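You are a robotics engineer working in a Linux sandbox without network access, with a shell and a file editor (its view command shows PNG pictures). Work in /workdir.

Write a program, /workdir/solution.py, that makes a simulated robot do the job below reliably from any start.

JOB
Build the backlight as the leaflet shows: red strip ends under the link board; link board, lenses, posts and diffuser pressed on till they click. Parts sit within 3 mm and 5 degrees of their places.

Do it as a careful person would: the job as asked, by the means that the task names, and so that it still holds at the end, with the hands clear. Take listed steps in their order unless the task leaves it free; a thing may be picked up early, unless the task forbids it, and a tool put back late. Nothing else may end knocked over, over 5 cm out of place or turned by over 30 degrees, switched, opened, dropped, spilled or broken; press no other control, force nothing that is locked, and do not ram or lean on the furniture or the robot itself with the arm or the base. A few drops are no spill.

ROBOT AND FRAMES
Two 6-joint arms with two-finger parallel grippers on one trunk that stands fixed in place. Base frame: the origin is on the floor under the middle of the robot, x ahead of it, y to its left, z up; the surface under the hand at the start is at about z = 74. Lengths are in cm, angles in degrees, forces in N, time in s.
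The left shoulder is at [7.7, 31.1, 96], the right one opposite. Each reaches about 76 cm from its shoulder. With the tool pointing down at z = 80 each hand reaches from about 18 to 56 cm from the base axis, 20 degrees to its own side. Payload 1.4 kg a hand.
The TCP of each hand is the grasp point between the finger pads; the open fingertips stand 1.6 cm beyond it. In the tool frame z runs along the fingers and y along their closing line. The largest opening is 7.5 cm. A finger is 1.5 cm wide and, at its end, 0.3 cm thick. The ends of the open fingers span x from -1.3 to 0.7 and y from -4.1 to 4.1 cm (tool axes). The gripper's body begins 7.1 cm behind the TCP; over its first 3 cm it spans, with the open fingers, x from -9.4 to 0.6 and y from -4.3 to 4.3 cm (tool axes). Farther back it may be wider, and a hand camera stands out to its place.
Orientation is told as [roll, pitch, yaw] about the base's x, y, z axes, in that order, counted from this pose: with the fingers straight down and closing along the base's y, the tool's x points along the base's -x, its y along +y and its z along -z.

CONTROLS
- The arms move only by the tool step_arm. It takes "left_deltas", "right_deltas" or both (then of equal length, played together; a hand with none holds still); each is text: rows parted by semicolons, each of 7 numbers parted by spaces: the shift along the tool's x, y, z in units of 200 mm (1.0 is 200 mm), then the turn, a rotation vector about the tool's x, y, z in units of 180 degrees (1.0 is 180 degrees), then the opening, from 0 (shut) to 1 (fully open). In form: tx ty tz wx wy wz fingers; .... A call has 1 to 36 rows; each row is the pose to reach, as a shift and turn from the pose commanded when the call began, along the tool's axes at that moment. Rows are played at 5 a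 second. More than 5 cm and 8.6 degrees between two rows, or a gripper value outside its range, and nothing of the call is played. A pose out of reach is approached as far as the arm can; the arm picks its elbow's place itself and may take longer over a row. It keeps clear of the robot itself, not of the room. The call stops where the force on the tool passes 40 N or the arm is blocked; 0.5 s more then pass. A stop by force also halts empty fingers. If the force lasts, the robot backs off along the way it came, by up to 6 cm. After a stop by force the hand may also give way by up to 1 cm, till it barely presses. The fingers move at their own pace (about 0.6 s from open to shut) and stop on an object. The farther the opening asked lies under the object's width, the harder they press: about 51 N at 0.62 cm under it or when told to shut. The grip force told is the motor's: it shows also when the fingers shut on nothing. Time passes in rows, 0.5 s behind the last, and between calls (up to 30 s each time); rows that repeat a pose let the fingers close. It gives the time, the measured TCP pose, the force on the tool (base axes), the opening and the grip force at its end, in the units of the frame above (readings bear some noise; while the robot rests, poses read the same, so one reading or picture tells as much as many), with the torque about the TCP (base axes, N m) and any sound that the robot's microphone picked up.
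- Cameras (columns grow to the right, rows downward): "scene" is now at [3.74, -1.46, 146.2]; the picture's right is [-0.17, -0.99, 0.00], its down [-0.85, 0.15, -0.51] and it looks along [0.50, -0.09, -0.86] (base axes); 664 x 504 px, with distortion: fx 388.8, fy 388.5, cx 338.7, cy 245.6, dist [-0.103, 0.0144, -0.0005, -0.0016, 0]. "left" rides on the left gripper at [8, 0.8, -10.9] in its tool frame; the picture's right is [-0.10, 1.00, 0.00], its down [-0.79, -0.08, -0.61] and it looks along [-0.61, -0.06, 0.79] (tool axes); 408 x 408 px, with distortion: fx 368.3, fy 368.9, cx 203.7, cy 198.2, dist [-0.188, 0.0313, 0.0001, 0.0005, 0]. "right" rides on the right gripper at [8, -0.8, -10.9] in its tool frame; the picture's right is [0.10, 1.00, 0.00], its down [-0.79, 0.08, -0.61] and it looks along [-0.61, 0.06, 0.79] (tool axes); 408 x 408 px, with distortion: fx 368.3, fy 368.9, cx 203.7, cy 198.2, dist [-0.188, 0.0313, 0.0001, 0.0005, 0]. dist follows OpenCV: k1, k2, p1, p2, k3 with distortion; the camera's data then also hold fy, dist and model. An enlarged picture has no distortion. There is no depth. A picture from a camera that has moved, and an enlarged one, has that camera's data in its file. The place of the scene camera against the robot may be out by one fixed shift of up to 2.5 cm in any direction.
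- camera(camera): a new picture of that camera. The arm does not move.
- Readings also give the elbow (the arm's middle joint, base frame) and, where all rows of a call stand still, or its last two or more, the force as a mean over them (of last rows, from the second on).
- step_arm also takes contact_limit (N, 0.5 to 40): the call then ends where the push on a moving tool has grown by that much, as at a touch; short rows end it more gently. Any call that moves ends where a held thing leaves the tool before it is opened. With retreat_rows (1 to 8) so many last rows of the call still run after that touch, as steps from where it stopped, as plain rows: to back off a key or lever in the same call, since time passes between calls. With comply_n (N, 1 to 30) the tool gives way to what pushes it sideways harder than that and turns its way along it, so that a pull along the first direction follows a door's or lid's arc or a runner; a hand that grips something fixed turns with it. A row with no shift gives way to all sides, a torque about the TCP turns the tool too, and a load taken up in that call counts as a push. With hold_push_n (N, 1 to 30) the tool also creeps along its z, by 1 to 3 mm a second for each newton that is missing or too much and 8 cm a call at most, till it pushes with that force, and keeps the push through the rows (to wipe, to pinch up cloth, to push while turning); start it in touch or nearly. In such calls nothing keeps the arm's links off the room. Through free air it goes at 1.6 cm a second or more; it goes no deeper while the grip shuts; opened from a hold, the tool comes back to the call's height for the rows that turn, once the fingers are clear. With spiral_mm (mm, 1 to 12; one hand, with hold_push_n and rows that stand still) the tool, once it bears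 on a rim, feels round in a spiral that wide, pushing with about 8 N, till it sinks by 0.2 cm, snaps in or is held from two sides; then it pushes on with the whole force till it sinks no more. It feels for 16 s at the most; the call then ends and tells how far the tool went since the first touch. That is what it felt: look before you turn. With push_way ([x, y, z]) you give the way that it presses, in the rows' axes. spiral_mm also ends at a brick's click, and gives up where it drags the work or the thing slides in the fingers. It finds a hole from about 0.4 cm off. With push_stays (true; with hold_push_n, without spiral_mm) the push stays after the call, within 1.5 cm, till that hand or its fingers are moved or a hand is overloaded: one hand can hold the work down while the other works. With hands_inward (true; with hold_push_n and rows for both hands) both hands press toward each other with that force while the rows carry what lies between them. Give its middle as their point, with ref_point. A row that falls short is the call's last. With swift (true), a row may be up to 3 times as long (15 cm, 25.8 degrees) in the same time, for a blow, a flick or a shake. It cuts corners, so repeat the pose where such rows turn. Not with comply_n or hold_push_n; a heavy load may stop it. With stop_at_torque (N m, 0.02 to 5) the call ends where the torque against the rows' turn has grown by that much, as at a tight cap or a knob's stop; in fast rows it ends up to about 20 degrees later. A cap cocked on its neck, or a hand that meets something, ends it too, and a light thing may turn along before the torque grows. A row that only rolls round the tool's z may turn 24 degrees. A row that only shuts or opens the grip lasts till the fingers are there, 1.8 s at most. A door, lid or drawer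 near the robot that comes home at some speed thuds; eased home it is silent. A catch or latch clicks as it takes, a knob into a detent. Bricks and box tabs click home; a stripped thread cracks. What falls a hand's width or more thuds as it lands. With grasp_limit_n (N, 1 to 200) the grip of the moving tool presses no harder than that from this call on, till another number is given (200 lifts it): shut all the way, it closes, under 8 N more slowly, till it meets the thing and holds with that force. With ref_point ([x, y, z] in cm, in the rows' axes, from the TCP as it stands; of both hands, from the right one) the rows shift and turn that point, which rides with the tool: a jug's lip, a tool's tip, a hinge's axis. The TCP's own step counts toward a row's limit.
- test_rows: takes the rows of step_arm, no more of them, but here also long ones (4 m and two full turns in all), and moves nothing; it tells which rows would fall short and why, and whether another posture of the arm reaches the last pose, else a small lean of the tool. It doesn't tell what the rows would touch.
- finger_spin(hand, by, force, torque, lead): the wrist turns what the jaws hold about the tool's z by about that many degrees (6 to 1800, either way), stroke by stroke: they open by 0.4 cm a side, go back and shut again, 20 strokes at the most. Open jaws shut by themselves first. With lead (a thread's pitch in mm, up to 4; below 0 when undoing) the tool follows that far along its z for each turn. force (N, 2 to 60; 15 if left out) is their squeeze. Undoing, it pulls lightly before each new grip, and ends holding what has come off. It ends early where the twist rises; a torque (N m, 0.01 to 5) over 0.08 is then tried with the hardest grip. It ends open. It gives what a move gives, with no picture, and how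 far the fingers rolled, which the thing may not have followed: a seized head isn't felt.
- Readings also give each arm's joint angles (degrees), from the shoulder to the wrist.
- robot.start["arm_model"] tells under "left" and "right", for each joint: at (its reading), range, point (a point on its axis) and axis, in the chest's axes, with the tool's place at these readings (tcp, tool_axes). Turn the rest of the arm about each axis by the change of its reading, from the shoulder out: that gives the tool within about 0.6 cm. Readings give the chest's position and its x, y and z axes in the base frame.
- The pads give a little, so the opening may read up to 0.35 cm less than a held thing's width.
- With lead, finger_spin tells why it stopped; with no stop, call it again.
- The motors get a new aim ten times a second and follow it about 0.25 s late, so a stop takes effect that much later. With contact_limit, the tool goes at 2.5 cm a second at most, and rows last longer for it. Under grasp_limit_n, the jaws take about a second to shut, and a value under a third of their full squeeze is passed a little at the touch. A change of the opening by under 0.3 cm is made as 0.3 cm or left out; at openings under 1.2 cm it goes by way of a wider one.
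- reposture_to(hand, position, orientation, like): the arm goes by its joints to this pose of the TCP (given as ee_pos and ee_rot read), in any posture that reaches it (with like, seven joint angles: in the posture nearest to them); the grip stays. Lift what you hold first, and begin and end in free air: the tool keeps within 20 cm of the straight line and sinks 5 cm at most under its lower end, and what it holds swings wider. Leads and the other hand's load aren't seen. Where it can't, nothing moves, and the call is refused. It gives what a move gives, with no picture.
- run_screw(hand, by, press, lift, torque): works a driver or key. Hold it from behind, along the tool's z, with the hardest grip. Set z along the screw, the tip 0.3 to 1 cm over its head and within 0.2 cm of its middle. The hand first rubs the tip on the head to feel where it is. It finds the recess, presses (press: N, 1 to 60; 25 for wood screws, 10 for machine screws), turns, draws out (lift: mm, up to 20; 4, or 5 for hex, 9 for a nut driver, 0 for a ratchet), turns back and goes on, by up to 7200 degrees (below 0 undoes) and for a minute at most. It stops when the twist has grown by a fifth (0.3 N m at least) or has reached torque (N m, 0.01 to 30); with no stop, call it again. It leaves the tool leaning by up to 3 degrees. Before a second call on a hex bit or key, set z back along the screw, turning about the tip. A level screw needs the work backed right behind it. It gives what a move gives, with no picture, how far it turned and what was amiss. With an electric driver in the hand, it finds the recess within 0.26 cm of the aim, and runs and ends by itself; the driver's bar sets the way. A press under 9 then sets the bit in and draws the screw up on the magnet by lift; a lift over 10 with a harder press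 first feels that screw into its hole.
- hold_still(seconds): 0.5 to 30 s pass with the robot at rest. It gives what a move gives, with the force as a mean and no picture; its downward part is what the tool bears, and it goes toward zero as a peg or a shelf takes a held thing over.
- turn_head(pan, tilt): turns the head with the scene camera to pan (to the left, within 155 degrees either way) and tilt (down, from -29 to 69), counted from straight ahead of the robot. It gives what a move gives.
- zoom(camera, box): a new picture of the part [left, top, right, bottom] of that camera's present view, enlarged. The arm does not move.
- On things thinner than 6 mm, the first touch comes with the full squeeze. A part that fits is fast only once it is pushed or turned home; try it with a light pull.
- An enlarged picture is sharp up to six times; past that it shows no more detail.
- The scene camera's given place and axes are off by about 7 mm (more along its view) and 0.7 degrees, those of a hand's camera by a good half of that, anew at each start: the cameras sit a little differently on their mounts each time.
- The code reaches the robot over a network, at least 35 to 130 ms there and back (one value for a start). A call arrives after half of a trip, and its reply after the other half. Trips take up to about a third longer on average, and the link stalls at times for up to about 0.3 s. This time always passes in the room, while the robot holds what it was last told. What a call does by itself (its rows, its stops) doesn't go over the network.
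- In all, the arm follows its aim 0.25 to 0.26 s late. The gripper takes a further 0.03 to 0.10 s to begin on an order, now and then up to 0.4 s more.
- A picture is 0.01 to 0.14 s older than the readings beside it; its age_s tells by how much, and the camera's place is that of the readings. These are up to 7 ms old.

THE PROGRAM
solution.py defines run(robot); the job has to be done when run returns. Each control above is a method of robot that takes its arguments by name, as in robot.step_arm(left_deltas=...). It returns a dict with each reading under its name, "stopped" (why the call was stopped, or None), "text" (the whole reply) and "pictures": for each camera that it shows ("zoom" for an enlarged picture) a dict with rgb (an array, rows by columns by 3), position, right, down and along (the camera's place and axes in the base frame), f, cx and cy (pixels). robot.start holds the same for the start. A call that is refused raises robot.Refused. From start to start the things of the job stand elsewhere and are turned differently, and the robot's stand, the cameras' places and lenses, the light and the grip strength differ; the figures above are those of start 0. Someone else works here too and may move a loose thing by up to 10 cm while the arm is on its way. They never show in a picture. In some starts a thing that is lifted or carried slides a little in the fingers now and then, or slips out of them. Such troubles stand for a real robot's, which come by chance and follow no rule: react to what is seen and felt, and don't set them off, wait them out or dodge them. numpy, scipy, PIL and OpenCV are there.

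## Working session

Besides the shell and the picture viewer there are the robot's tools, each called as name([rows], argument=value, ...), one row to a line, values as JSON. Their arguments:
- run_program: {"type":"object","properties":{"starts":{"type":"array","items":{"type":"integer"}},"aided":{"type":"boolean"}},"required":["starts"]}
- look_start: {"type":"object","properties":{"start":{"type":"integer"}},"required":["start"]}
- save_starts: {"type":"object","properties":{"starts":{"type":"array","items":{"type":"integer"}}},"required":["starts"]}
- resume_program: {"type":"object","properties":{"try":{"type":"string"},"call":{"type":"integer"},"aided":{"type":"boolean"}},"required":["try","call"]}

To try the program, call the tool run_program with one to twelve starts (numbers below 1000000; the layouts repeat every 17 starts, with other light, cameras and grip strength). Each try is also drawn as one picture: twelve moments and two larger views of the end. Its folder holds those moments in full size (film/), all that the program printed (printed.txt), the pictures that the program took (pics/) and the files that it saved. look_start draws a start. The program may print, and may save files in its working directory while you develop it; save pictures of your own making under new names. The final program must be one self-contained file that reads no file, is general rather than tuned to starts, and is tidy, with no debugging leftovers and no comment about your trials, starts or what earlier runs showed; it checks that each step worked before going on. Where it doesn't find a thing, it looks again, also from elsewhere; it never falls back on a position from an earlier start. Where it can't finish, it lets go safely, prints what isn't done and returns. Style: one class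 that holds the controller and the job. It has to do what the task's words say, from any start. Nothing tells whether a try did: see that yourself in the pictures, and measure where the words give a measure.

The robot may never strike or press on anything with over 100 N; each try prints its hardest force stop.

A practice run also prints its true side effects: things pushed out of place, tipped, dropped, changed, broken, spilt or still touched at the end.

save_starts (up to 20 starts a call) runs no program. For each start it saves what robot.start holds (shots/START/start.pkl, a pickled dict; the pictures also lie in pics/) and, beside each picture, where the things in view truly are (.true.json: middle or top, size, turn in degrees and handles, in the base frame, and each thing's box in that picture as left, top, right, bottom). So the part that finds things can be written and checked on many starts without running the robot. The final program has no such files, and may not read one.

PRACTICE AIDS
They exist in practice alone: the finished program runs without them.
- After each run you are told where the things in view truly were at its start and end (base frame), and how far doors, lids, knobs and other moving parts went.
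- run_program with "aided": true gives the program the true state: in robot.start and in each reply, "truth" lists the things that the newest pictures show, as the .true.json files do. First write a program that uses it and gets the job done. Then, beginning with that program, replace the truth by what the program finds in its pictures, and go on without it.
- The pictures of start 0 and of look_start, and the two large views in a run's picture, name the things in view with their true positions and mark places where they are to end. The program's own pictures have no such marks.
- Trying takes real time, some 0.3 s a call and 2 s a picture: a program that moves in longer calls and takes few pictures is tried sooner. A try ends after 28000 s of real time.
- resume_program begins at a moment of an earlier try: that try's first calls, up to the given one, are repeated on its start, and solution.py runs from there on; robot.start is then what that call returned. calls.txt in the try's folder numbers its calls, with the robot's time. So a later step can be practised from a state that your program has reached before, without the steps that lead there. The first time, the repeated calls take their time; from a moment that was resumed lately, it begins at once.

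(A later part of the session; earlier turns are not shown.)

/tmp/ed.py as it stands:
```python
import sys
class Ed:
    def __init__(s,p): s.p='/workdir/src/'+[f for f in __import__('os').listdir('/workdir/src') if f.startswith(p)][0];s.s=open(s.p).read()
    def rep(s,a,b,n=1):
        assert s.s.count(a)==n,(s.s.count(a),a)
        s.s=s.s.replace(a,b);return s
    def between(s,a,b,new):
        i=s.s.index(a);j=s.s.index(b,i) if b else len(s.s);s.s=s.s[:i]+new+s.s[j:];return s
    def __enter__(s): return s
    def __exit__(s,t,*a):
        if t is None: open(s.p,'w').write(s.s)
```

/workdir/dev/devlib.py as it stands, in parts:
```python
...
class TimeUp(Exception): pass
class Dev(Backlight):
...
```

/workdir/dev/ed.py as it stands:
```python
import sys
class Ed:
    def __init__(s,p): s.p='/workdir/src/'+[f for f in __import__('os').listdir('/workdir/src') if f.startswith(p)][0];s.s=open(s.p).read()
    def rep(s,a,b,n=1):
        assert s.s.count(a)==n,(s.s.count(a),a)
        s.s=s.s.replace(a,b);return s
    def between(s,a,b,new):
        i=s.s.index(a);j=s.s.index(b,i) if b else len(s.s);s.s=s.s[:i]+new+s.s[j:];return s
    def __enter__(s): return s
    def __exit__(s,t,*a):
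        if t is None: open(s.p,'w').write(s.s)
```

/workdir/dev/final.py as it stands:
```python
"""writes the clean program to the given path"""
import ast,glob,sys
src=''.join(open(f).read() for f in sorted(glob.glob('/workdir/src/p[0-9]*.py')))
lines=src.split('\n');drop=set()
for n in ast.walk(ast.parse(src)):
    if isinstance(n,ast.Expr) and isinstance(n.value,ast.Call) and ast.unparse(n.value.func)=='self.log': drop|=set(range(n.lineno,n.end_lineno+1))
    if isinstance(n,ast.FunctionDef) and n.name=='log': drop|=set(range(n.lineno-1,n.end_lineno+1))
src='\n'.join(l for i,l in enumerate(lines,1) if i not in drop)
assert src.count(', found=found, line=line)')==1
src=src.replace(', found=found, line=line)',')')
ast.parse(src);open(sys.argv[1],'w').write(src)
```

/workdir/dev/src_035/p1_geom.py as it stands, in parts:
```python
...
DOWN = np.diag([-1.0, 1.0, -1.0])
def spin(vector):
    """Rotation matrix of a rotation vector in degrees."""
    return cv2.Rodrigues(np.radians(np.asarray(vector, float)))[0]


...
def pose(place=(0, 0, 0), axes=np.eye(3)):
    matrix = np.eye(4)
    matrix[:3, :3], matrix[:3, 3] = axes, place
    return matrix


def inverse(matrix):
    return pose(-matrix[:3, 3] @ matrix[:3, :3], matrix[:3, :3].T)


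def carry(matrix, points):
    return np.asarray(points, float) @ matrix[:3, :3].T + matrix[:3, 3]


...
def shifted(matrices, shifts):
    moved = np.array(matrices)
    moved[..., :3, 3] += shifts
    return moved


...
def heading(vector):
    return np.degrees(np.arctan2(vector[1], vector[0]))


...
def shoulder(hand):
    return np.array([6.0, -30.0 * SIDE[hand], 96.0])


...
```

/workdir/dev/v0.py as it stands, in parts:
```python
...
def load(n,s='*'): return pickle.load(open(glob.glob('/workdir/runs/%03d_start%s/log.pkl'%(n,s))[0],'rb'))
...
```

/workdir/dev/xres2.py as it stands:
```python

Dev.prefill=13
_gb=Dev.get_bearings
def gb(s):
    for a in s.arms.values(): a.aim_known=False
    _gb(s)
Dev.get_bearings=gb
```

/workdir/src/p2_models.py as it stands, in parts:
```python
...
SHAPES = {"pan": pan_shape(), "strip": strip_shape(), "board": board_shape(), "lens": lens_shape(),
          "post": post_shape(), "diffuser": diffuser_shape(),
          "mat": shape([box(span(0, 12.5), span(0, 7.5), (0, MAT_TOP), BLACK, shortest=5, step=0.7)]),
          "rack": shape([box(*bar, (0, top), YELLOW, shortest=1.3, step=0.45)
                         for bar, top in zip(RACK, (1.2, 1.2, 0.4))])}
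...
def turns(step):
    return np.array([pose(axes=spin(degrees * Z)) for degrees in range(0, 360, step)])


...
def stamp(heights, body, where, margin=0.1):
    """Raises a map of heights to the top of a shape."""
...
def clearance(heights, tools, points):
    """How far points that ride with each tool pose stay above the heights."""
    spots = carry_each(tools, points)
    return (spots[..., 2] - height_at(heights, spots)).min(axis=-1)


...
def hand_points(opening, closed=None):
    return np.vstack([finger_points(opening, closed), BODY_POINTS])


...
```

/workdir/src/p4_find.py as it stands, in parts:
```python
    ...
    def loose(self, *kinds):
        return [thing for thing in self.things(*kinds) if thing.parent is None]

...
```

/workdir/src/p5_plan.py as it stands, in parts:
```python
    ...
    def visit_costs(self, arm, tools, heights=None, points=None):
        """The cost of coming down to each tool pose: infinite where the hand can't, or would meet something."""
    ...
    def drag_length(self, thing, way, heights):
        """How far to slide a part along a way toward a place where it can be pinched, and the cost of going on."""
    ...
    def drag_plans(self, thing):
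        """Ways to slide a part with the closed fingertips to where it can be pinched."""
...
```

View /workdir/runs/034_start121/film.png

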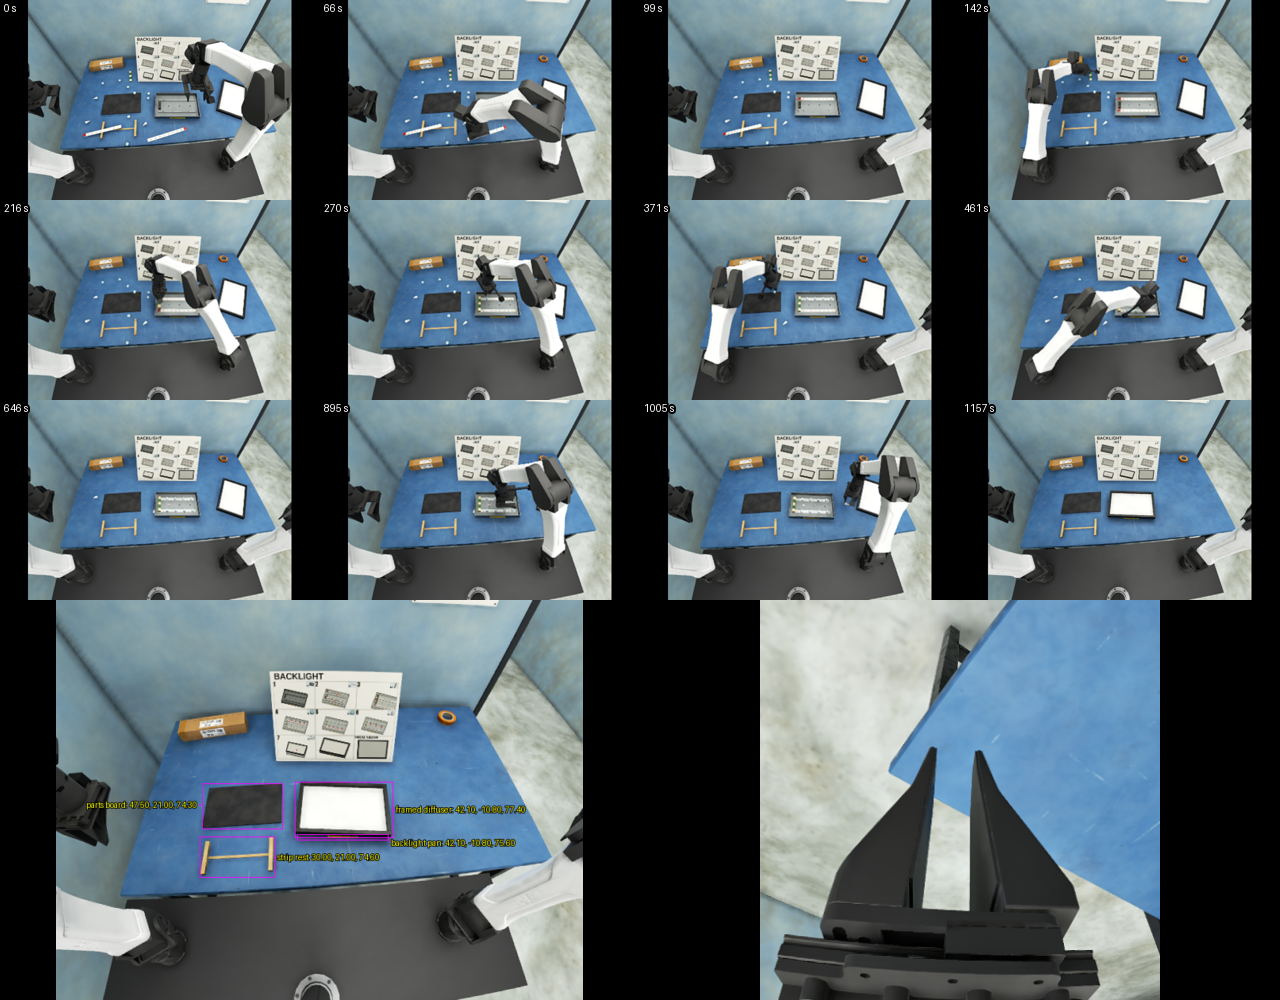

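```bash
cd /workdir/runs; awk '$2>900 && $2<985' 034_start121/calls.txt | tr '\n' ';'; echo; echo; awk '$2>425 && $2<460' 034_start120/calls.txt | tr '\n' ';'; echo; echo;  awk '$2>655 && $2<695' 034_start120/calls.txt | tr '\n' ';'; echo; head -3 034_start120/calls.txt; cat 034_start120/pics/$(ls 034_start120/pics | grep json | sed -n 100p)
```

```text
596 901.6 s step_arm;597 901.7 s camera;598 910.0 s step_arm;599 914.0 s step_arm;600 914.0 s camera;601 916.0 s step_arm;602 916.0 s zoom;603 917.4 s step_arm;604 918.9 s step_arm;605 922.7 s step_arm;606 924.4 s step_arm;607 928.0 s step_arm;608 928.1 s zoom;609 928.1 s zoom;610 928.2 s zoom;611 928.2 s zoom;612 928.3 s zoom;613 928.4 s zoom;614 937.0 s step_arm;615 940.3 s step_arm;616 940.4 s camera;617 942.2 s step_arm;618 945.6 s step_arm;619 945.6 s zoom;620 947.1 s step_arm;621 950.5 s step_arm;622 952.0 s step_arm;623 953.6 s step_arm;624 955.2 s step_arm;625 958.5 s step_arm;626 960.1 s reposture_to;627 961.5 s step_arm;628 964.9 s step_arm;629 964.9 s camera;630 966.8 s step_arm;631 970.1 s step_arm;632 970.2 s zoom;633 971.7 s step_arm;634 975.1 s step_arm;635 975.1 s zoom;636 976.3 s step_arm;637 979.6 s step_arm;638 979.7 s zoom;639 981.3 s step_arm;640 983.1 s step_arm;

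338 425.6 s step_arm;339 427.4 s step_arm;340 427.4 s zoom;341 432.2 s step_arm;342 432.2 s camera;343 434.1 s step_arm;344 434.2 s zoom;345 435.7 s step_arm;346 435.8 s zoom;347 437.0 s step_arm;348 437.2 s zoom;349 438.8 s step_arm;350 438.9 s zoom;351 441.6 s step_arm;352 444.2 s step_arm;353 445.6 s step_arm;354 447.2 s step_arm;355 448.9 s step_arm;356 452.2 s reposture_to;357 457.2 s step_arm;358 457.3 s camera;359 458.9 s step_arm;360 459.0 s zoom;

496 655.2 s step_arm;497 655.3 s zoom;498 656.9 s step_arm;499 658.7 s step_arm;500 658.8 s zoom;501 661.7 s step_arm;502 661.7 s camera;503 663.8 s step_arm;504 663.9 s zoom;505 665.4 s step_arm;506 665.5 s zoom;507 667.2 s step_arm;508 667.2 s zoom;509 669.8 s step_arm;510 671.8 s step_arm;511 673.7 s step_arm;512 675.8 s step_arm;513 677.1 s step_arm;514 679.5 s step_arm;515 681.3 s step_arm;516 684.7 s step_arm;517 685.5 s reposture_to;518 690.3 s step_arm;519 690.3 s zoom;520 690.4 s zoom;521 690.5 s zoom;522 690.6 s zoom;523 690.6 s zoom;524 690.7 s zoom;525 691.8 s zoom;
1 1.1 s turn_head
2 2.7 s step_arm
3 6.7 s step_arm
{"position": [41.82, 5.45, 85.45], "right": [0.6324, 0.7741, 0.0291], "down": [0.4333, -0.3846, 0.8151], "along": [0.6422, -0.5029, -0.5786], "f": 649.7, "cx": 201.6, "cy": 272.6, "age_s": 0.022}
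```

```bash
cd /workdir/runs/034_start121; python3 - <<'EOF'
import cv2,numpy as np,glob,json,re
calls=[l.split() for l in open('calls.txt')]
pc=[c for c in calls if c[3] in('zoom','camera')]
fs=sorted(glob.glob('pics/*.png'),key=lambda f:int(re.findall(r'(\d+)_',f)[0]))
print(len(pc),len(fs),fs[:5])
fs=[f for f in fs if not f.startswith('pics/000')]
sc=[]
for f,c in zip(fs,pc):
    j=json.load(open(f[:-3]+'json'))
    if j['position'][2]>130: sc.append((f,c[1],j))
key=(sc[1][2]['cx'],sc[1][2]['cy'])
ims=[]
for k in range(len(sc)):
    f,t,j=sc[k]
    if abs(j['cx']-key[0])<1 and abs(j['cy']-key[1])<1:
        im=cv2.resize(cv2.imread(f),(400,304));cv2.putText(im,t,(5,25),0,.8,(0,255,255),2)
        for x in range(0,400,50): cv2.line(im,(x,280),(x,304),(0,0,255))
        ims.append(im)
print(len(ims))
while len(ims)%4: ims.append(ims[0]*0)
cv2.imwrite('/tmp/a.png',np.vstack([np.hstack(ims[i:i+4]) for i in range(0,len(ims),4)]))
EOF
```

```text
308 311 ['pics/000_scene.png', 'pics/000_left.png', 'pics/000_right.png', 'pics/003_zoom.png', 'pics/004_zoom.png']
10
```

View /tmp/a.png

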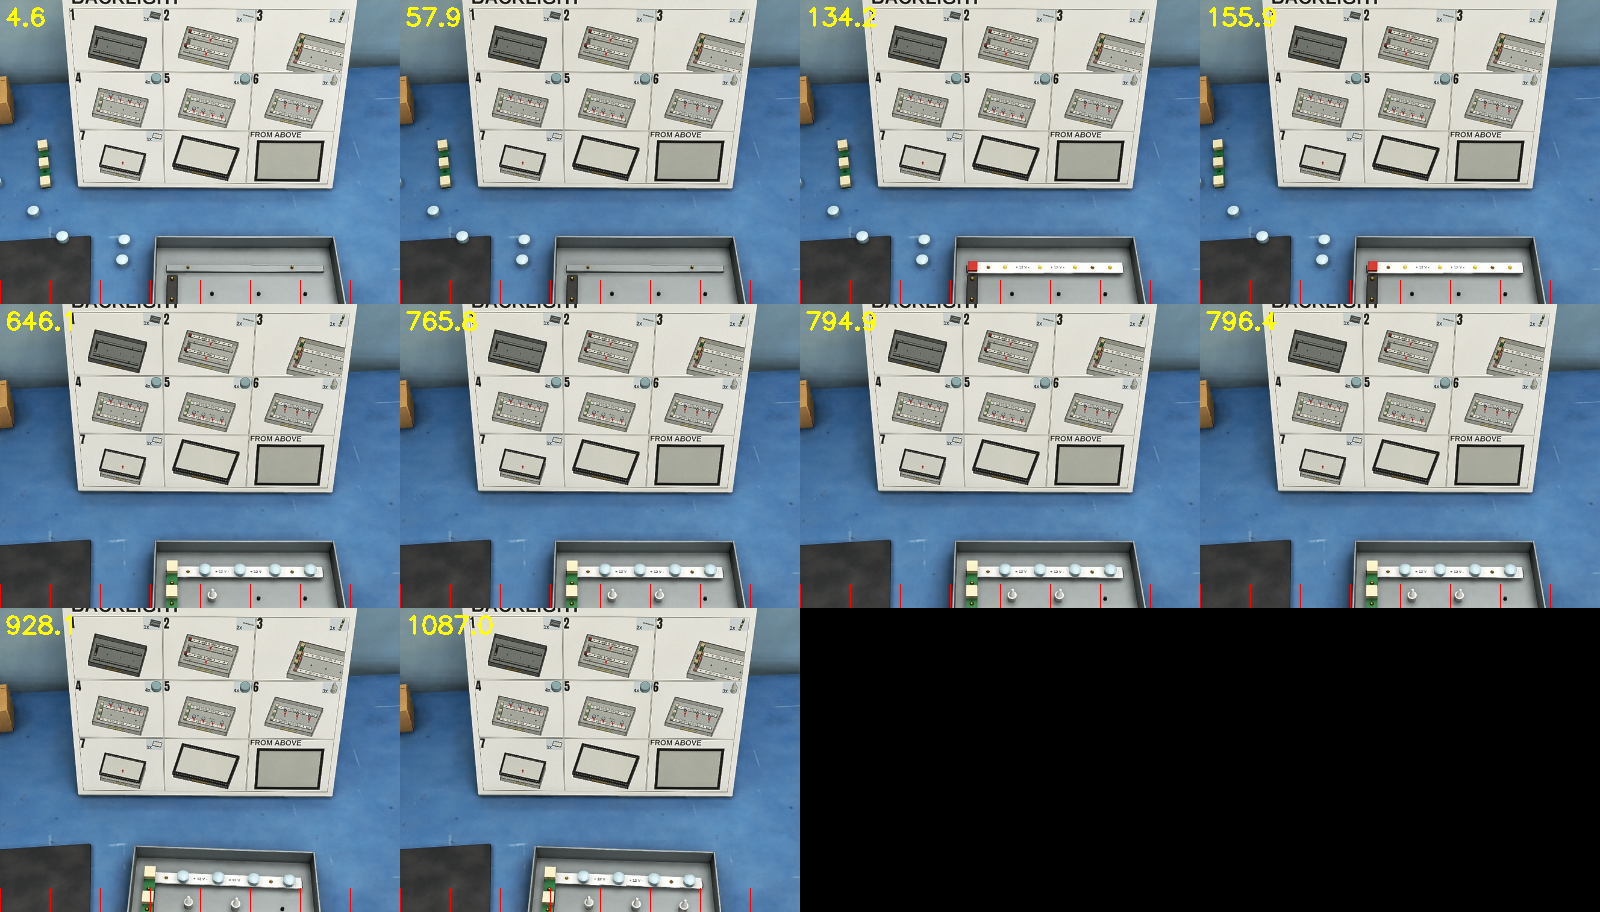

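```bash
cd /workdir/runs/034_start121; cat > /workdir/dev/cv.py <<'EOF'
import cv2,numpy as np,glob,json,re,sys
d,t0,t1,size,cols=sys.argv[1],float(sys.argv[2]),float(sys.argv[3]),int(sys.argv[4]),int(sys.argv[5]);only=sys.argv[6:] 
pc=[c for c in (l.split() for l in open(d+'/calls.txt')) if c[3] in('zoom','camera')]
fs=[f for f in sorted(glob.glob(d+'/pics/*.png'),key=lambda f:int(re.findall(r'(\d+)_',f.split('/')[-1])[0])) if '/000_' not in f]
ims=[]
for f,c in zip(fs,pc):
    if t0<=float(c[1])<=t1:
        j=json.load(open(f[:-3]+'json'));scene=j['position'][2]>130
        if only and (only[0]=='hand')==scene: continue
        im=cv2.resize(cv2.imread(f),(size,size),interpolation=cv2.INTER_CUBIC);cv2.putText(im,c[1]+' '+f.split('/')[-1][:-4],(5,22),0,.6,(0,255,255),2);ims.append(im)
while len(ims)%cols: ims.append(ims[0]*0)
cv2.imwrite('/tmp/a.png',np.vstack([np.hstack(ims[i:i+cols]) for i in range(0,len(ims),cols)]));print(len(ims))
EOF
python3 /workdir/dev/cv.py . 893 948 400 4
```

```text
12
```

View /tmp/a.png

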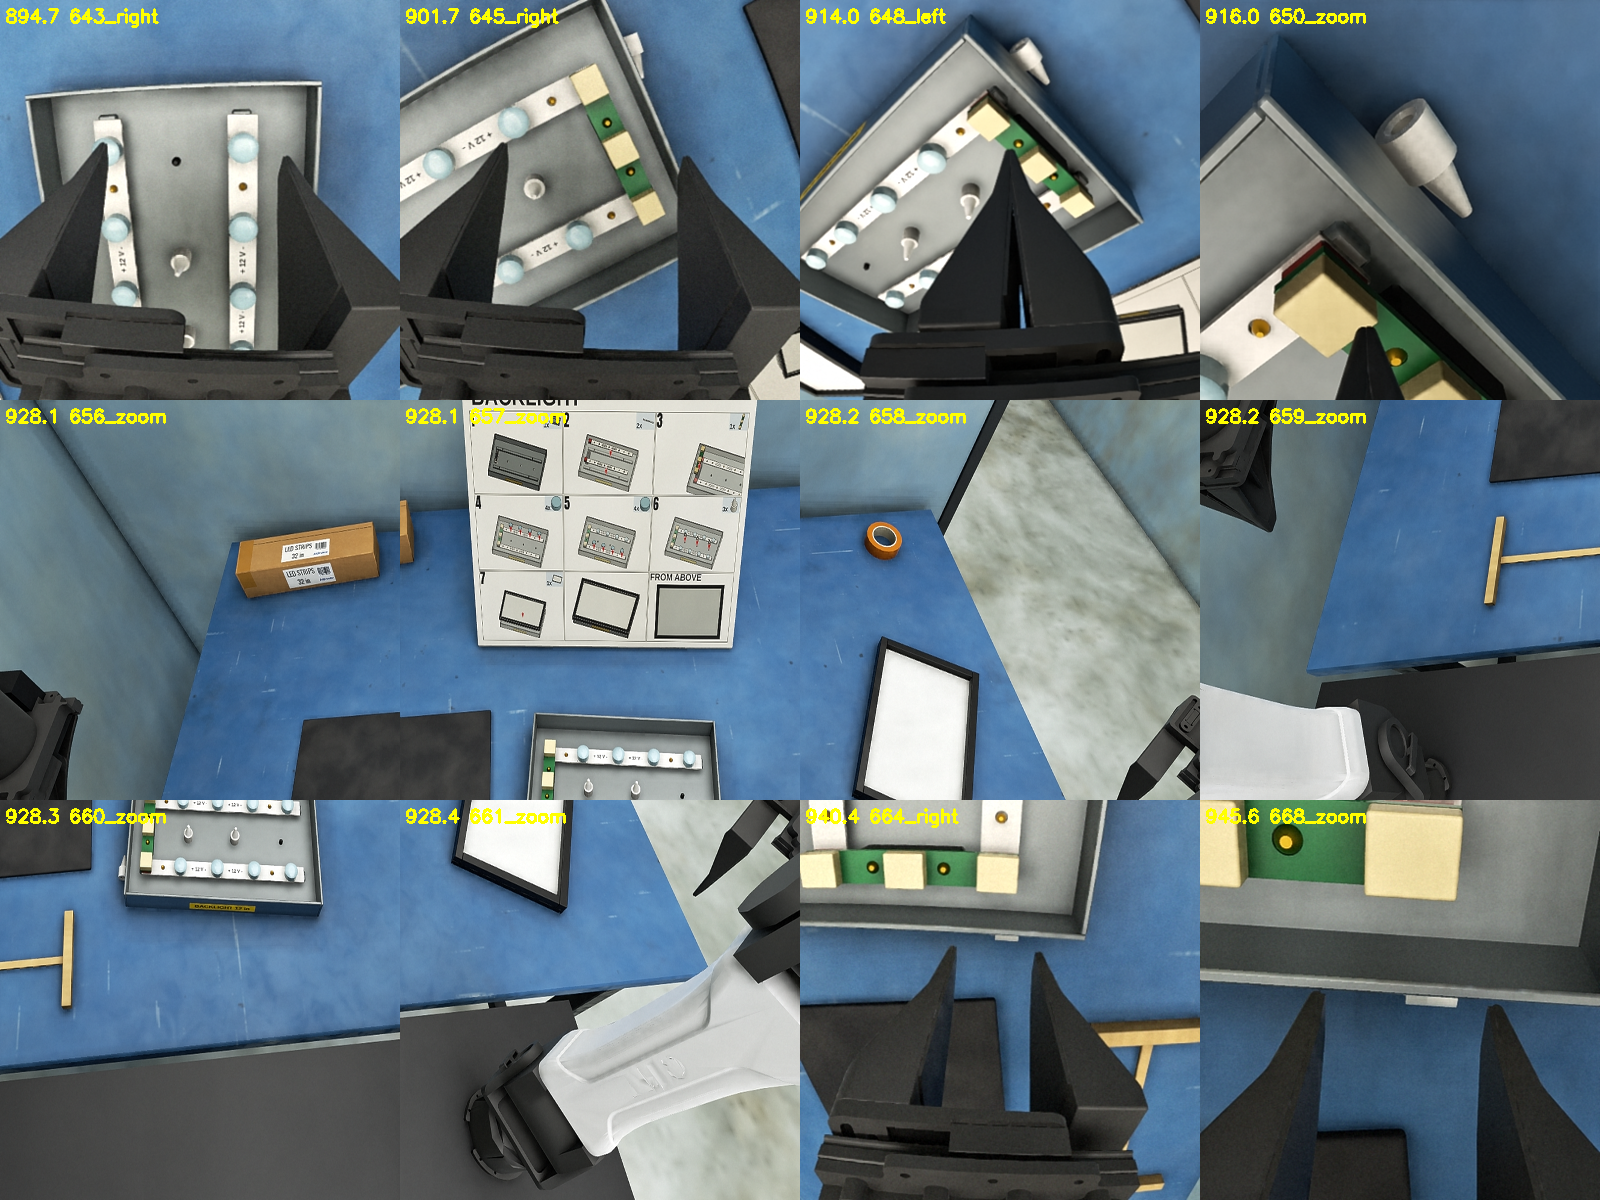

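```bash
cd /workdir/dev; export PYTHONPATH=$PYTHONPATH:.; python3 - <<'EOF'
from ed import Ed
with Ed('p5') as e:
    e.between('    def drag_plans(self, thing):',None,'''    def drag_plans(self, thing):
        """Ways to slide a part with the closed fingertips to where it can be pinched, touching nothing else."""
        body, where, points = SHAPES[thing.kind], self.where(thing), hand_points(0)
        heights, own, middle = self.heights(thing), stamp(0 * self.ground, body, where), carry(where, body.middle)
        for way in turns(15)[:, :3, 0]:
            length, onward = self.drag_length(thing, way, heights)
            rear = min(((middle - carry(where, body.corners)) @ way).max(), 5)
            stroke = np.array([pose(step * way) for step in np.arange(0, 1.2 * length, 0.3)])
            for arm in self.arms.values() if length else ():
                tools, costs = [], []
                for lean, roll, back in itertools.product(range(-30, 67, 6), range(-90, 91, 45), (1.1, 0.5, 0.1, -0.3)):
                    axes = spin(heading(middle - shoulder(arm.hand)) * Z) @ spin(-lean * Y) @ spin(roll * Z) @ DOWN
                    tip = axes @ points[(points[:24] @ axes[2]).argmin()]
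                    tools.append(pose(middle - (rear + back) * way - tip, axes))
                    costs.append(onward - 8 * back)
                tools = np.array(tools)
                tools[:, 2, 3] -= np.minimum(clearance(own, tools, points), clearance(heights, tools, points) - 0.25)
                costs += self.visit_costs(arm, tools)
                costs += self.visit_costs(arm, shifted(tools, length * way), heights, points)
                costs[clearance(own, shifted(tools, way), points) > 0.1] = np.inf
                for k in np.argsort(costs)[:np.isfinite(costs).sum()]:
                    if clearance(heights, stroke @ tools[k], points).min() > -0.25:
                        hold = inverse(where) @ tools[k]
                        yield Record(arm=arm, thing=thing, way=way, length=length, cost=costs[k], hold=hold)
                        break

''')
EOF
tail -5 ../src/p5*.py | cat -A | cut -c1-100; tail -3 src_035/p5*.py | cat -A | cut -c1-80; head -3 ../src/p6*.py
(python3 n2.py post lens board > /tmp/n2.txt 2>&1 &  python3 mock.py q 9:9,10,13,0 8:12 > /tmp/m.txt 2>&1; wait); cat /tmp/n2.txt; cut -c1-420 /tmp/m.txt
```

```text
                    if clearance(heights, stroke @ tools[k], points).min() > -0.25:$
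                        hold = inverse(where) @ tools[k]$
                        yield Record(arm=arm, thing=thing, way=way, length=length, cost=costs[k], ho
                        break$
$
                if np.isfinite(costs.min()):$
                    hold = inverse(where) @ tools[costs.argmin()]$
                    yield Record(arm=arm, thing=thing, way=way, cost=costs.min()

    # ------------------------------------------------------------ handling

9 5 post panin [37.2  1.8 75.1] in pan frame [-12.4  -2.    1.1] 0
9 5 lens pan [ 28.3 -13.6  75. ] in pan frame [ 3.5 -9.3  0.5] -1
9 0 post panin [ 31.7 -15.5  75.1] in pan frame [-12.5  -3.8   1.1] 0
9 0 lens pan [ 58.7 -18.5  75. ] in pan frame [14.4  1.7  0.5] -1
8 1 post pan [ 55.9 -12.2  74.7] in pan frame [14.4 -2.8  0.6] 0
8 1 lens panin [33.7  5.4 74.4] in pan frame [-12.2   6.1   1. ] 1
8 1 lens pan [58.8 -3.6 74. ] in pan frame [14.5  5.1  0.5] 1
8 1 board pan [59.1 -3.9 74.8] in pan frame [14.4  4.9  0.8] 0
9 3 lens pan [ 56.2 -10.1  74. ] in pan frame [-11.9   9.5   0.5] 1
8 7 lens pan [ 56.5 -14.4  75. ] in pan frame [5.2 9.4 0.5] -1
8 7 lens panin [36.9 -0.3 74.4] in pan frame [-12.1  -7.3   1. ] 1
8 7 board pan [ 56.9 -16.9  74.8] in pan frame [7.7 9.8 0.8] 0
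9 10 post diffuser [ 62.5 -61.2  74.7] in pan frame [ 21.5 -41.1   0.6] 0
9 10 post panin [ 28.2 -12.   75.1] in pan frame [-12.4   6.7   1.1] 0
9 10 post diffuser [ 61.6 -61.3  74.7] in pan frame [ 21.1 -42.8   0.6] 0
9 10 post panin [ 28.1 -20.5  75.1] in pan frame [-12.4   0.4   1.1] 0
9 10 lens pan [ 26.2 -23.6  74. ] in pan frame [-14.4  -3.8   0.6] 1
9 10 lens pan [ 26.1 -21.9  75. ] in pan frame [-14.5  -2.1   0.5] -1
9 10 lens pan [ 26.3 -27.6  74. ] in pan frame [-14.4  -7.8   0.6] 1
9 10 board diffuser [ 54.4 -65.8  74. ] in pan frame [ 12.9 -46.6   0.4] 1
('board', 'diffuser') [12, 1, 1]
('board', 'mat') [6, 1, 0]
('board', 'pan') [18, 1, 2]
('board', 'rack') [6, 0, 0]
('lens', 'diffin') [5, 1, 0]
('lens', 'diffuser') [18, 2, 0]
('lens', 'mat') [11, 0, 0]
('lens', 'pan') [25, 6, 8]
('lens', 'panin') [5, 2, 2]
('lens', 'rack') [10, 1, 0]
('post', 'diffin') [5, 1, 0]
('post', 'diffuser') [23, 5, 2]
('post', 'mat') [18, 1, 0]
('post', 'pan') [41, 11, 1]
('post', 'panin') [11, 4, 4]
('post', 'rack') [14, 3, 0]
tmax 2.882397174835205
9 cpu 58 t 774 calls 370 pics 214 sR1 | sL2t v0@1.2 sR1 | bR1 | lR0 | lR2 | lR1 | lR1 | lL2 | lL0 v0@0.0 lR0 | lR3 | lL4 v0@0.0 lR0 | pL5 v0@0.0 pR0 | pR2 v1@0.0 pR2 v0@0.0 pR0 | DRAG pL12 v1@0.0 pR3 v0@0.0 pR0 | dR1 | <the backlight is built> 0 []
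10 cpu 90 t 865 calls 405 pics 228 sL3 | sL1 v0@0.0 sR2t | bL2 v0@0.0 bR1 | lR0 | lL1 | lR2 | lL0 v0@0.0 lR0 | lL2 | lL0 v0@0.0 lR0 | lR6 | DRAG lL6 v0@0.0 lR0 | pR3 v0@0.0 pR0 | pL8 v0@0.0 pR0 | DRAG pL9 v1@0.0 pL4 v0@0.0 pR0 | dR1 | <the backlight is built> 0 []
13 cpu 61 t 793 calls 371 pics 216 sR1 | sR1 | bR1 | lR0 | lR1 | lR3 | lL1 | lR4 | lL1 v0@0.0 lR0 | lL3 v0@0.0 lR0 | lL4 | pL4 v0@0.0 pR0 | DRAG pR4 v1@0.0 pR2 v0@0.0 pR0 | DRAG pR10 v1@0.0 pR3 v0@0.0 pR0 | dR0 | <the backlight is built> 1 ['tall right [ 47.7  -37.25  83.04]']
0 cpu 79 t 739 calls 348 pics 200 sL3 | sL5 | DRAG bL9 v0@0.0 bR1 | lR0 | lL1 | lR4 | lR3 | lL2 | lL2 | lL0 v0@0.0 lR0 | lL6 v0@0.0 lR0 | pR5 v0@0.0 pR0 | pL4 v0@0.0 pR0 | pL3 v0@0.0 pR0 | dR1 | <the backlight is built> 0 []
12 cpu 47 t 776 calls 357 pics 209 sL2 | sL5 | bL3 | lL1 | lL1 | lR1 | lL2 | lL2 | lL3 | DRAG lL5 v0@0.0 lR0 | DRAG lL5 v0@0.0 lR0 | pL6 v0@0.0 pL0 | pL5 v0@0.0 pR0 | pL1 v1@0.0 pR4 v0@0.0 pR0 | dR0 | <the backlight is built> 0 []
```

```bash
cd /workdir/dev; export PYTHONPATH=$PYTHONPATH:.; python3 - <<'EOF'
p='/workdir/src/p5_plan.py';s=open(p).read().rstrip('\n')+'\n';open(p,'w').write(s)
EOF
cat > xres3.py <<'EOF'

_cand=Dev.candidates
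def cand(s,kind):
    r=_cand(s,kind)
    if not hasattr(s,'forced') and s.loose(kind): s.forced=1;return []
    return r
Dev.candidates=cand
_pick=Dev.pick
def pk(s,g):
    _pick(s,g);raise TimeUp()
Dev.pick=pk
EOF
bash mk.sh xres2.py xres3.py
```

```text
(no output)
```

resume_program(try="034_start121", call=597, aided=true)

```text
start 121: the program ran to its end; ended at 1113 s after 103 calls; force stops 0; side effects: bl post1 is still touched; picture: runs/037_start121/film.png
truly, at the start (base frame, cm): backlight pan middle [42.7, -14.2, 75.6], turned -95.0 degrees; light strip middle [25.1, -6.6, 74.4], turned 103.0 degrees; light strip middle [29.1, 30.5, 75.6], turned -81.0 degrees; link board middle [70.6, 16.6, 74.5], turned 96.0 degrees; frosted lens middle [54.6, 12.8, 75.1], turned -127.0 degrees; frosted lens middle [21.1, 15.7, 74.5], turned -80.0 degrees; frosted lens middle [53.6, 3.3, 74.5], turned 176.0 degrees; frosted lens middle [60.4, 17.8, 74.5], turned 51.0 degrees; frosted lens middle [37.5, 15.8, 74.5], turned 113.0 degrees; frosted lens middle [49.9, 3.7, 74.5], turned -6.0 degrees; frosted lens middle [67.1, 24.4, 74.5], turned -153.0 degrees; frosted lens middle [65.5, 36.7, 74.5], turned 152.0 degrees; support post middle [31.9, 6.1, 74.6], turned -52.0 degrees; support post middle [35.7, 40.9, 74.6], turned 113.0 degrees; support post middle [52.6, 39.4, 74.6], turned -73.0 degrees; framed diffuser middle [45.6, -53.3, 75.0], turned 152.0 degrees
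truly, at the end (base frame, cm): backlight pan middle [42.6, -14.2, 75.6], turned -95.0 degrees; light strip middle [46.7, -14.5, 75.4], turned -95.0 degrees; light strip middle [38.4, -13.9, 75.4], turned -95.0 degrees; link board middle [43.4, -3.4, 76.3], turned -94.0 degrees; frosted lens middle [38.9, -7.9, 75.8], turned -160.0 degrees; frosted lens middle [38.4, -13.1, 75.8], turned 0.0 degrees; frosted lens middle [47.2, -8.6, 75.8], turned -27.0 degrees; support post middle [43.0, -9.2, 75.8], turned 19.0 degrees; support post middle [46.0, 0.4, 78.9], turned 80.0 degrees; framed diffuser middle [45.6, -53.3, 75.0], turned 152.0 degrees; parts board middle [47.5, 21.0, 74.3], turned -90.0 degrees; strip rest middle [30.0, 21.0, 74.6], turned -90.0 degrees; leaflet middle [72.9, -11.0, 87.3], turned -95.0 degrees
filled 13 t 1113.3
```

```bash
cd /workdir; grep -v "guess\|blot\|peak" runs/037_start121/dev.txt | cut -c1-170 | head -50
```

```text
9 909 SURVEY moved True {'post': 1}
12 920    obs True strip 12 [48.37 -14.34 75.11] 0.93 105 s16
30 952 SURVEY moved False {'post': 1}
30 952 ==== SEAT 13 post
36 952 SURVEY moved False {'post': 1}
61 1034    obs True rack 28 [30.51 20.89 73.99] 1.00 61 s13
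72 1066 DRAG post right [38.61 0.39 74.65] [1.00 0.00 0.00] 0.40
87 1094 SURVEY moved False {}
87 1094 pick post right [45.37 0.43 74.64] 5.92 31.94 2.70 [-1.16 -0.21 1.35] 6.13 False
95 1110 at grasp [0.06 0.08 0.08 0.05 -0.07 0.01]
96 1110   target err [0.12 0.03 0.02] tilt 90/90
97 1112 width 2.63 [-0.09 -0.05 -0.07 0.07 -0.05 -0.02]
99 1113 hold ((0.96 50 1) (0.96 50 1)) [-0.09 -0.02 -0.05 -0.97 -0.05 0.22]
99 1113   true err [0.19 0.05 0.03] tilt 91/91
99 1113 TIME UP
```

```bash
cd /workdir/dev; export PYTHONPATH=$PYTHONPATH:.; python3 final.py /workdir/solution.py; rm -rf src_038; cp -r ../src src_038; cp /workdir/solution.py solution_038.py; cd /workdir; python3 -c "import solution; print('ok')"; python3 dev/unused.py solution.py; awk 'length>120{print FILENAME": "FNR}' solution.py; grep -n "self.log\|truth\|open(\|pickle\|import os" solution.py; diff dev/solution_034.py solution.py; md5sum solution.py
```

```text
ok
unused def run
unused def __init__
unused local error_terms {'self'}
unused local footing {'self'}
unused local rows_along {'self'}
unused local lag {'self'}
unused local bulk {'self'}
unused local easiest_press {'self'}
unused local miss {'self'}
long 0 120
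792,793c792,793
< def handles(kind, where):
<     """Where a part can be pinched, in its own frame.
---
> def handles(kind, where, walled):
>     """Where a part can be pinched, in its own frame; beside a wall also off its middle and askew.
805a806
>         awkward = itertools.product((0, -0.35, 0.35), (0, -12, 12)) if walled else [(0, 0)]
807c808,809
<                 (whole / 2 * Z - (radius - 0.17) * side, Z, side, whole, 0.1, 5)]
---
>                 *((whole / 2 * Z - (radius - 0.17) * side + off * level, spin(skew * side) @ Z, side, whole, 0.1,
>                    5 + 12 * abs(off) + abs(skew) / 3) for off, skew in awkward)]
823c825,827
<     for point, line, up, width, slack, cost in handles(kind, where):
---
>     middle = carry(where, SHAPES[kind].middle)
>     walled = height_at(heights, middle + 1.8 * turns(15)[:, :3, 0]).max() > middle[2] + 0.4
>     for point, line, up, width, slack, cost in handles(kind, where, walled):
1735a1740,1751
>     def drag_length(self, thing, way, heights):
>         """How far to slide a part along a way toward a place where it can be pinched, and the cost of going on."""
>         body, where = SHAPES[thing.kind], self.where(thing)
>         core = body.middle + (body.points - body.middle) * (1 - 0.6 / np.ptp(body.corners, axis=0))    # it may graze
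>         for length, cost in ((DRAG, 0), (0.3 * DRAG, 20), (2 * DRAG, 20)):
>             path = np.array([shifted(where, way * step) for step in np.arange(length, 0, -0.4)])
>             if clearance(heights, path, core).min() > 0 and height_at(self.bare, carry(path[0], body.middle)):
>                 efforts = [grasp.effort for grasp in self.picks(thing, path[0])]
>                 if efforts:
>                     return min(length, DRAG), cost + min(efforts)
>         return 0, np.inf
> 
1737c1753
<         """Ways to slide a part with the closed fingertips to where it can be pinched."""
---
>         """Ways to slide a part with the closed fingertips to where it can be pinched, touching nothing else."""
1739,1745c1755,1757
<         heights, all_heights, middle = self.heights(thing), self.heights(), carry(where, body.middle)
<         for degrees in range(0, 360, 30):
<             way = spin(degrees * Z) @ X
<             path = np.array([shifted(where, way * length) for length in np.linspace(0.5, DRAG, 10)])
<             if clearance(heights, path, body.points).min() < -0.15 or not height_at(self.bare, middle + DRAG * way):
<                 continue
<             onward = min((grasp.effort for grasp in self.picks(thing, path[-1])), default=np.inf)
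---
>         heights, own, middle = self.heights(thing), stamp(0 * self.ground, body, where), carry(where, body.middle)
>         for way in turns(15)[:, :3, 0]:
>             length, onward = self.drag_length(thing, way, heights)
1747c1759,1760
<             for arm in self.arms.values() if np.isfinite(onward) else ():
---
>             stroke = np.array([pose(step * way) for step in np.arange(0, 1.2 * length, 0.3)])
>             for arm in self.arms.values() if length else ():
1755,1756c1768
<                 tools[:, 2, 3] -= np.minimum(clearance(all_heights, tools, points),
<                                              clearance(heights, tools, points) - 0.25)
---
>                 tools[:, 2, 3] -= np.minimum(clearance(own, tools, points), clearance(heights, tools, points) - 0.25)
1758,1762c1770,1776
<                 costs += self.visit_costs(arm, shifted(tools, DRAG * way), heights, points)
<                 costs[clearance(all_heights, shifted(tools, way), points) > 0.1] = np.inf
<                 if np.isfinite(costs.min()):
<                     hold = inverse(where) @ tools[costs.argmin()]
<                     yield Record(arm=arm, thing=thing, way=way, cost=costs.min(), hold=hold)
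---
>                 costs += self.visit_costs(arm, shifted(tools, length * way), heights, points)
>                 costs[clearance(own, shifted(tools, way), points) > 0.1] = np.inf
>                 for k in np.argsort(costs)[:np.isfinite(costs).sum()]:
>                     if clearance(heights, stroke @ tools[k], points).min() > -0.25:
>                         hold = inverse(where) @ tools[k]
>                         yield Record(arm=arm, thing=thing, way=way, length=length, cost=costs[k], hold=hold)
>                         break
1879,1880c1893,1894
<         path = [self.motor_joints(arm, shifted(start, length * plan.way)) + load
<                 for length in np.linspace(1, DRAG + 1, 6)]
---
>         path = [self.motor_joints(arm, shifted(start, part * plan.length * plan.way)) + load
>                 for part in np.linspace(0.2, 1.2, 6)]
2085a2100,2104
>         if not grasp or (grasp.cost > 9 and len(self.setbacks) % 3 == 2):    # a cramped grasp may keep failing
>             plans = [plan for thing in ([grasp.thing] if grasp else self.loose(seat.kind))
>                      for plan in self.drag_plans(thing)]
>             if plans:
>                 return self.drag(min(plans, key=lambda plan: plan.cost))
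2088,2090d2106
<         plans = [plan for thing in self.loose(seat.kind) for plan in self.drag_plans(thing)]
<         if plans:
<             return self.drag(min(plans, key=lambda plan: plan.cost))
e221b1ab333d03bd78cf6c1aa2f2f419  solution.py
```

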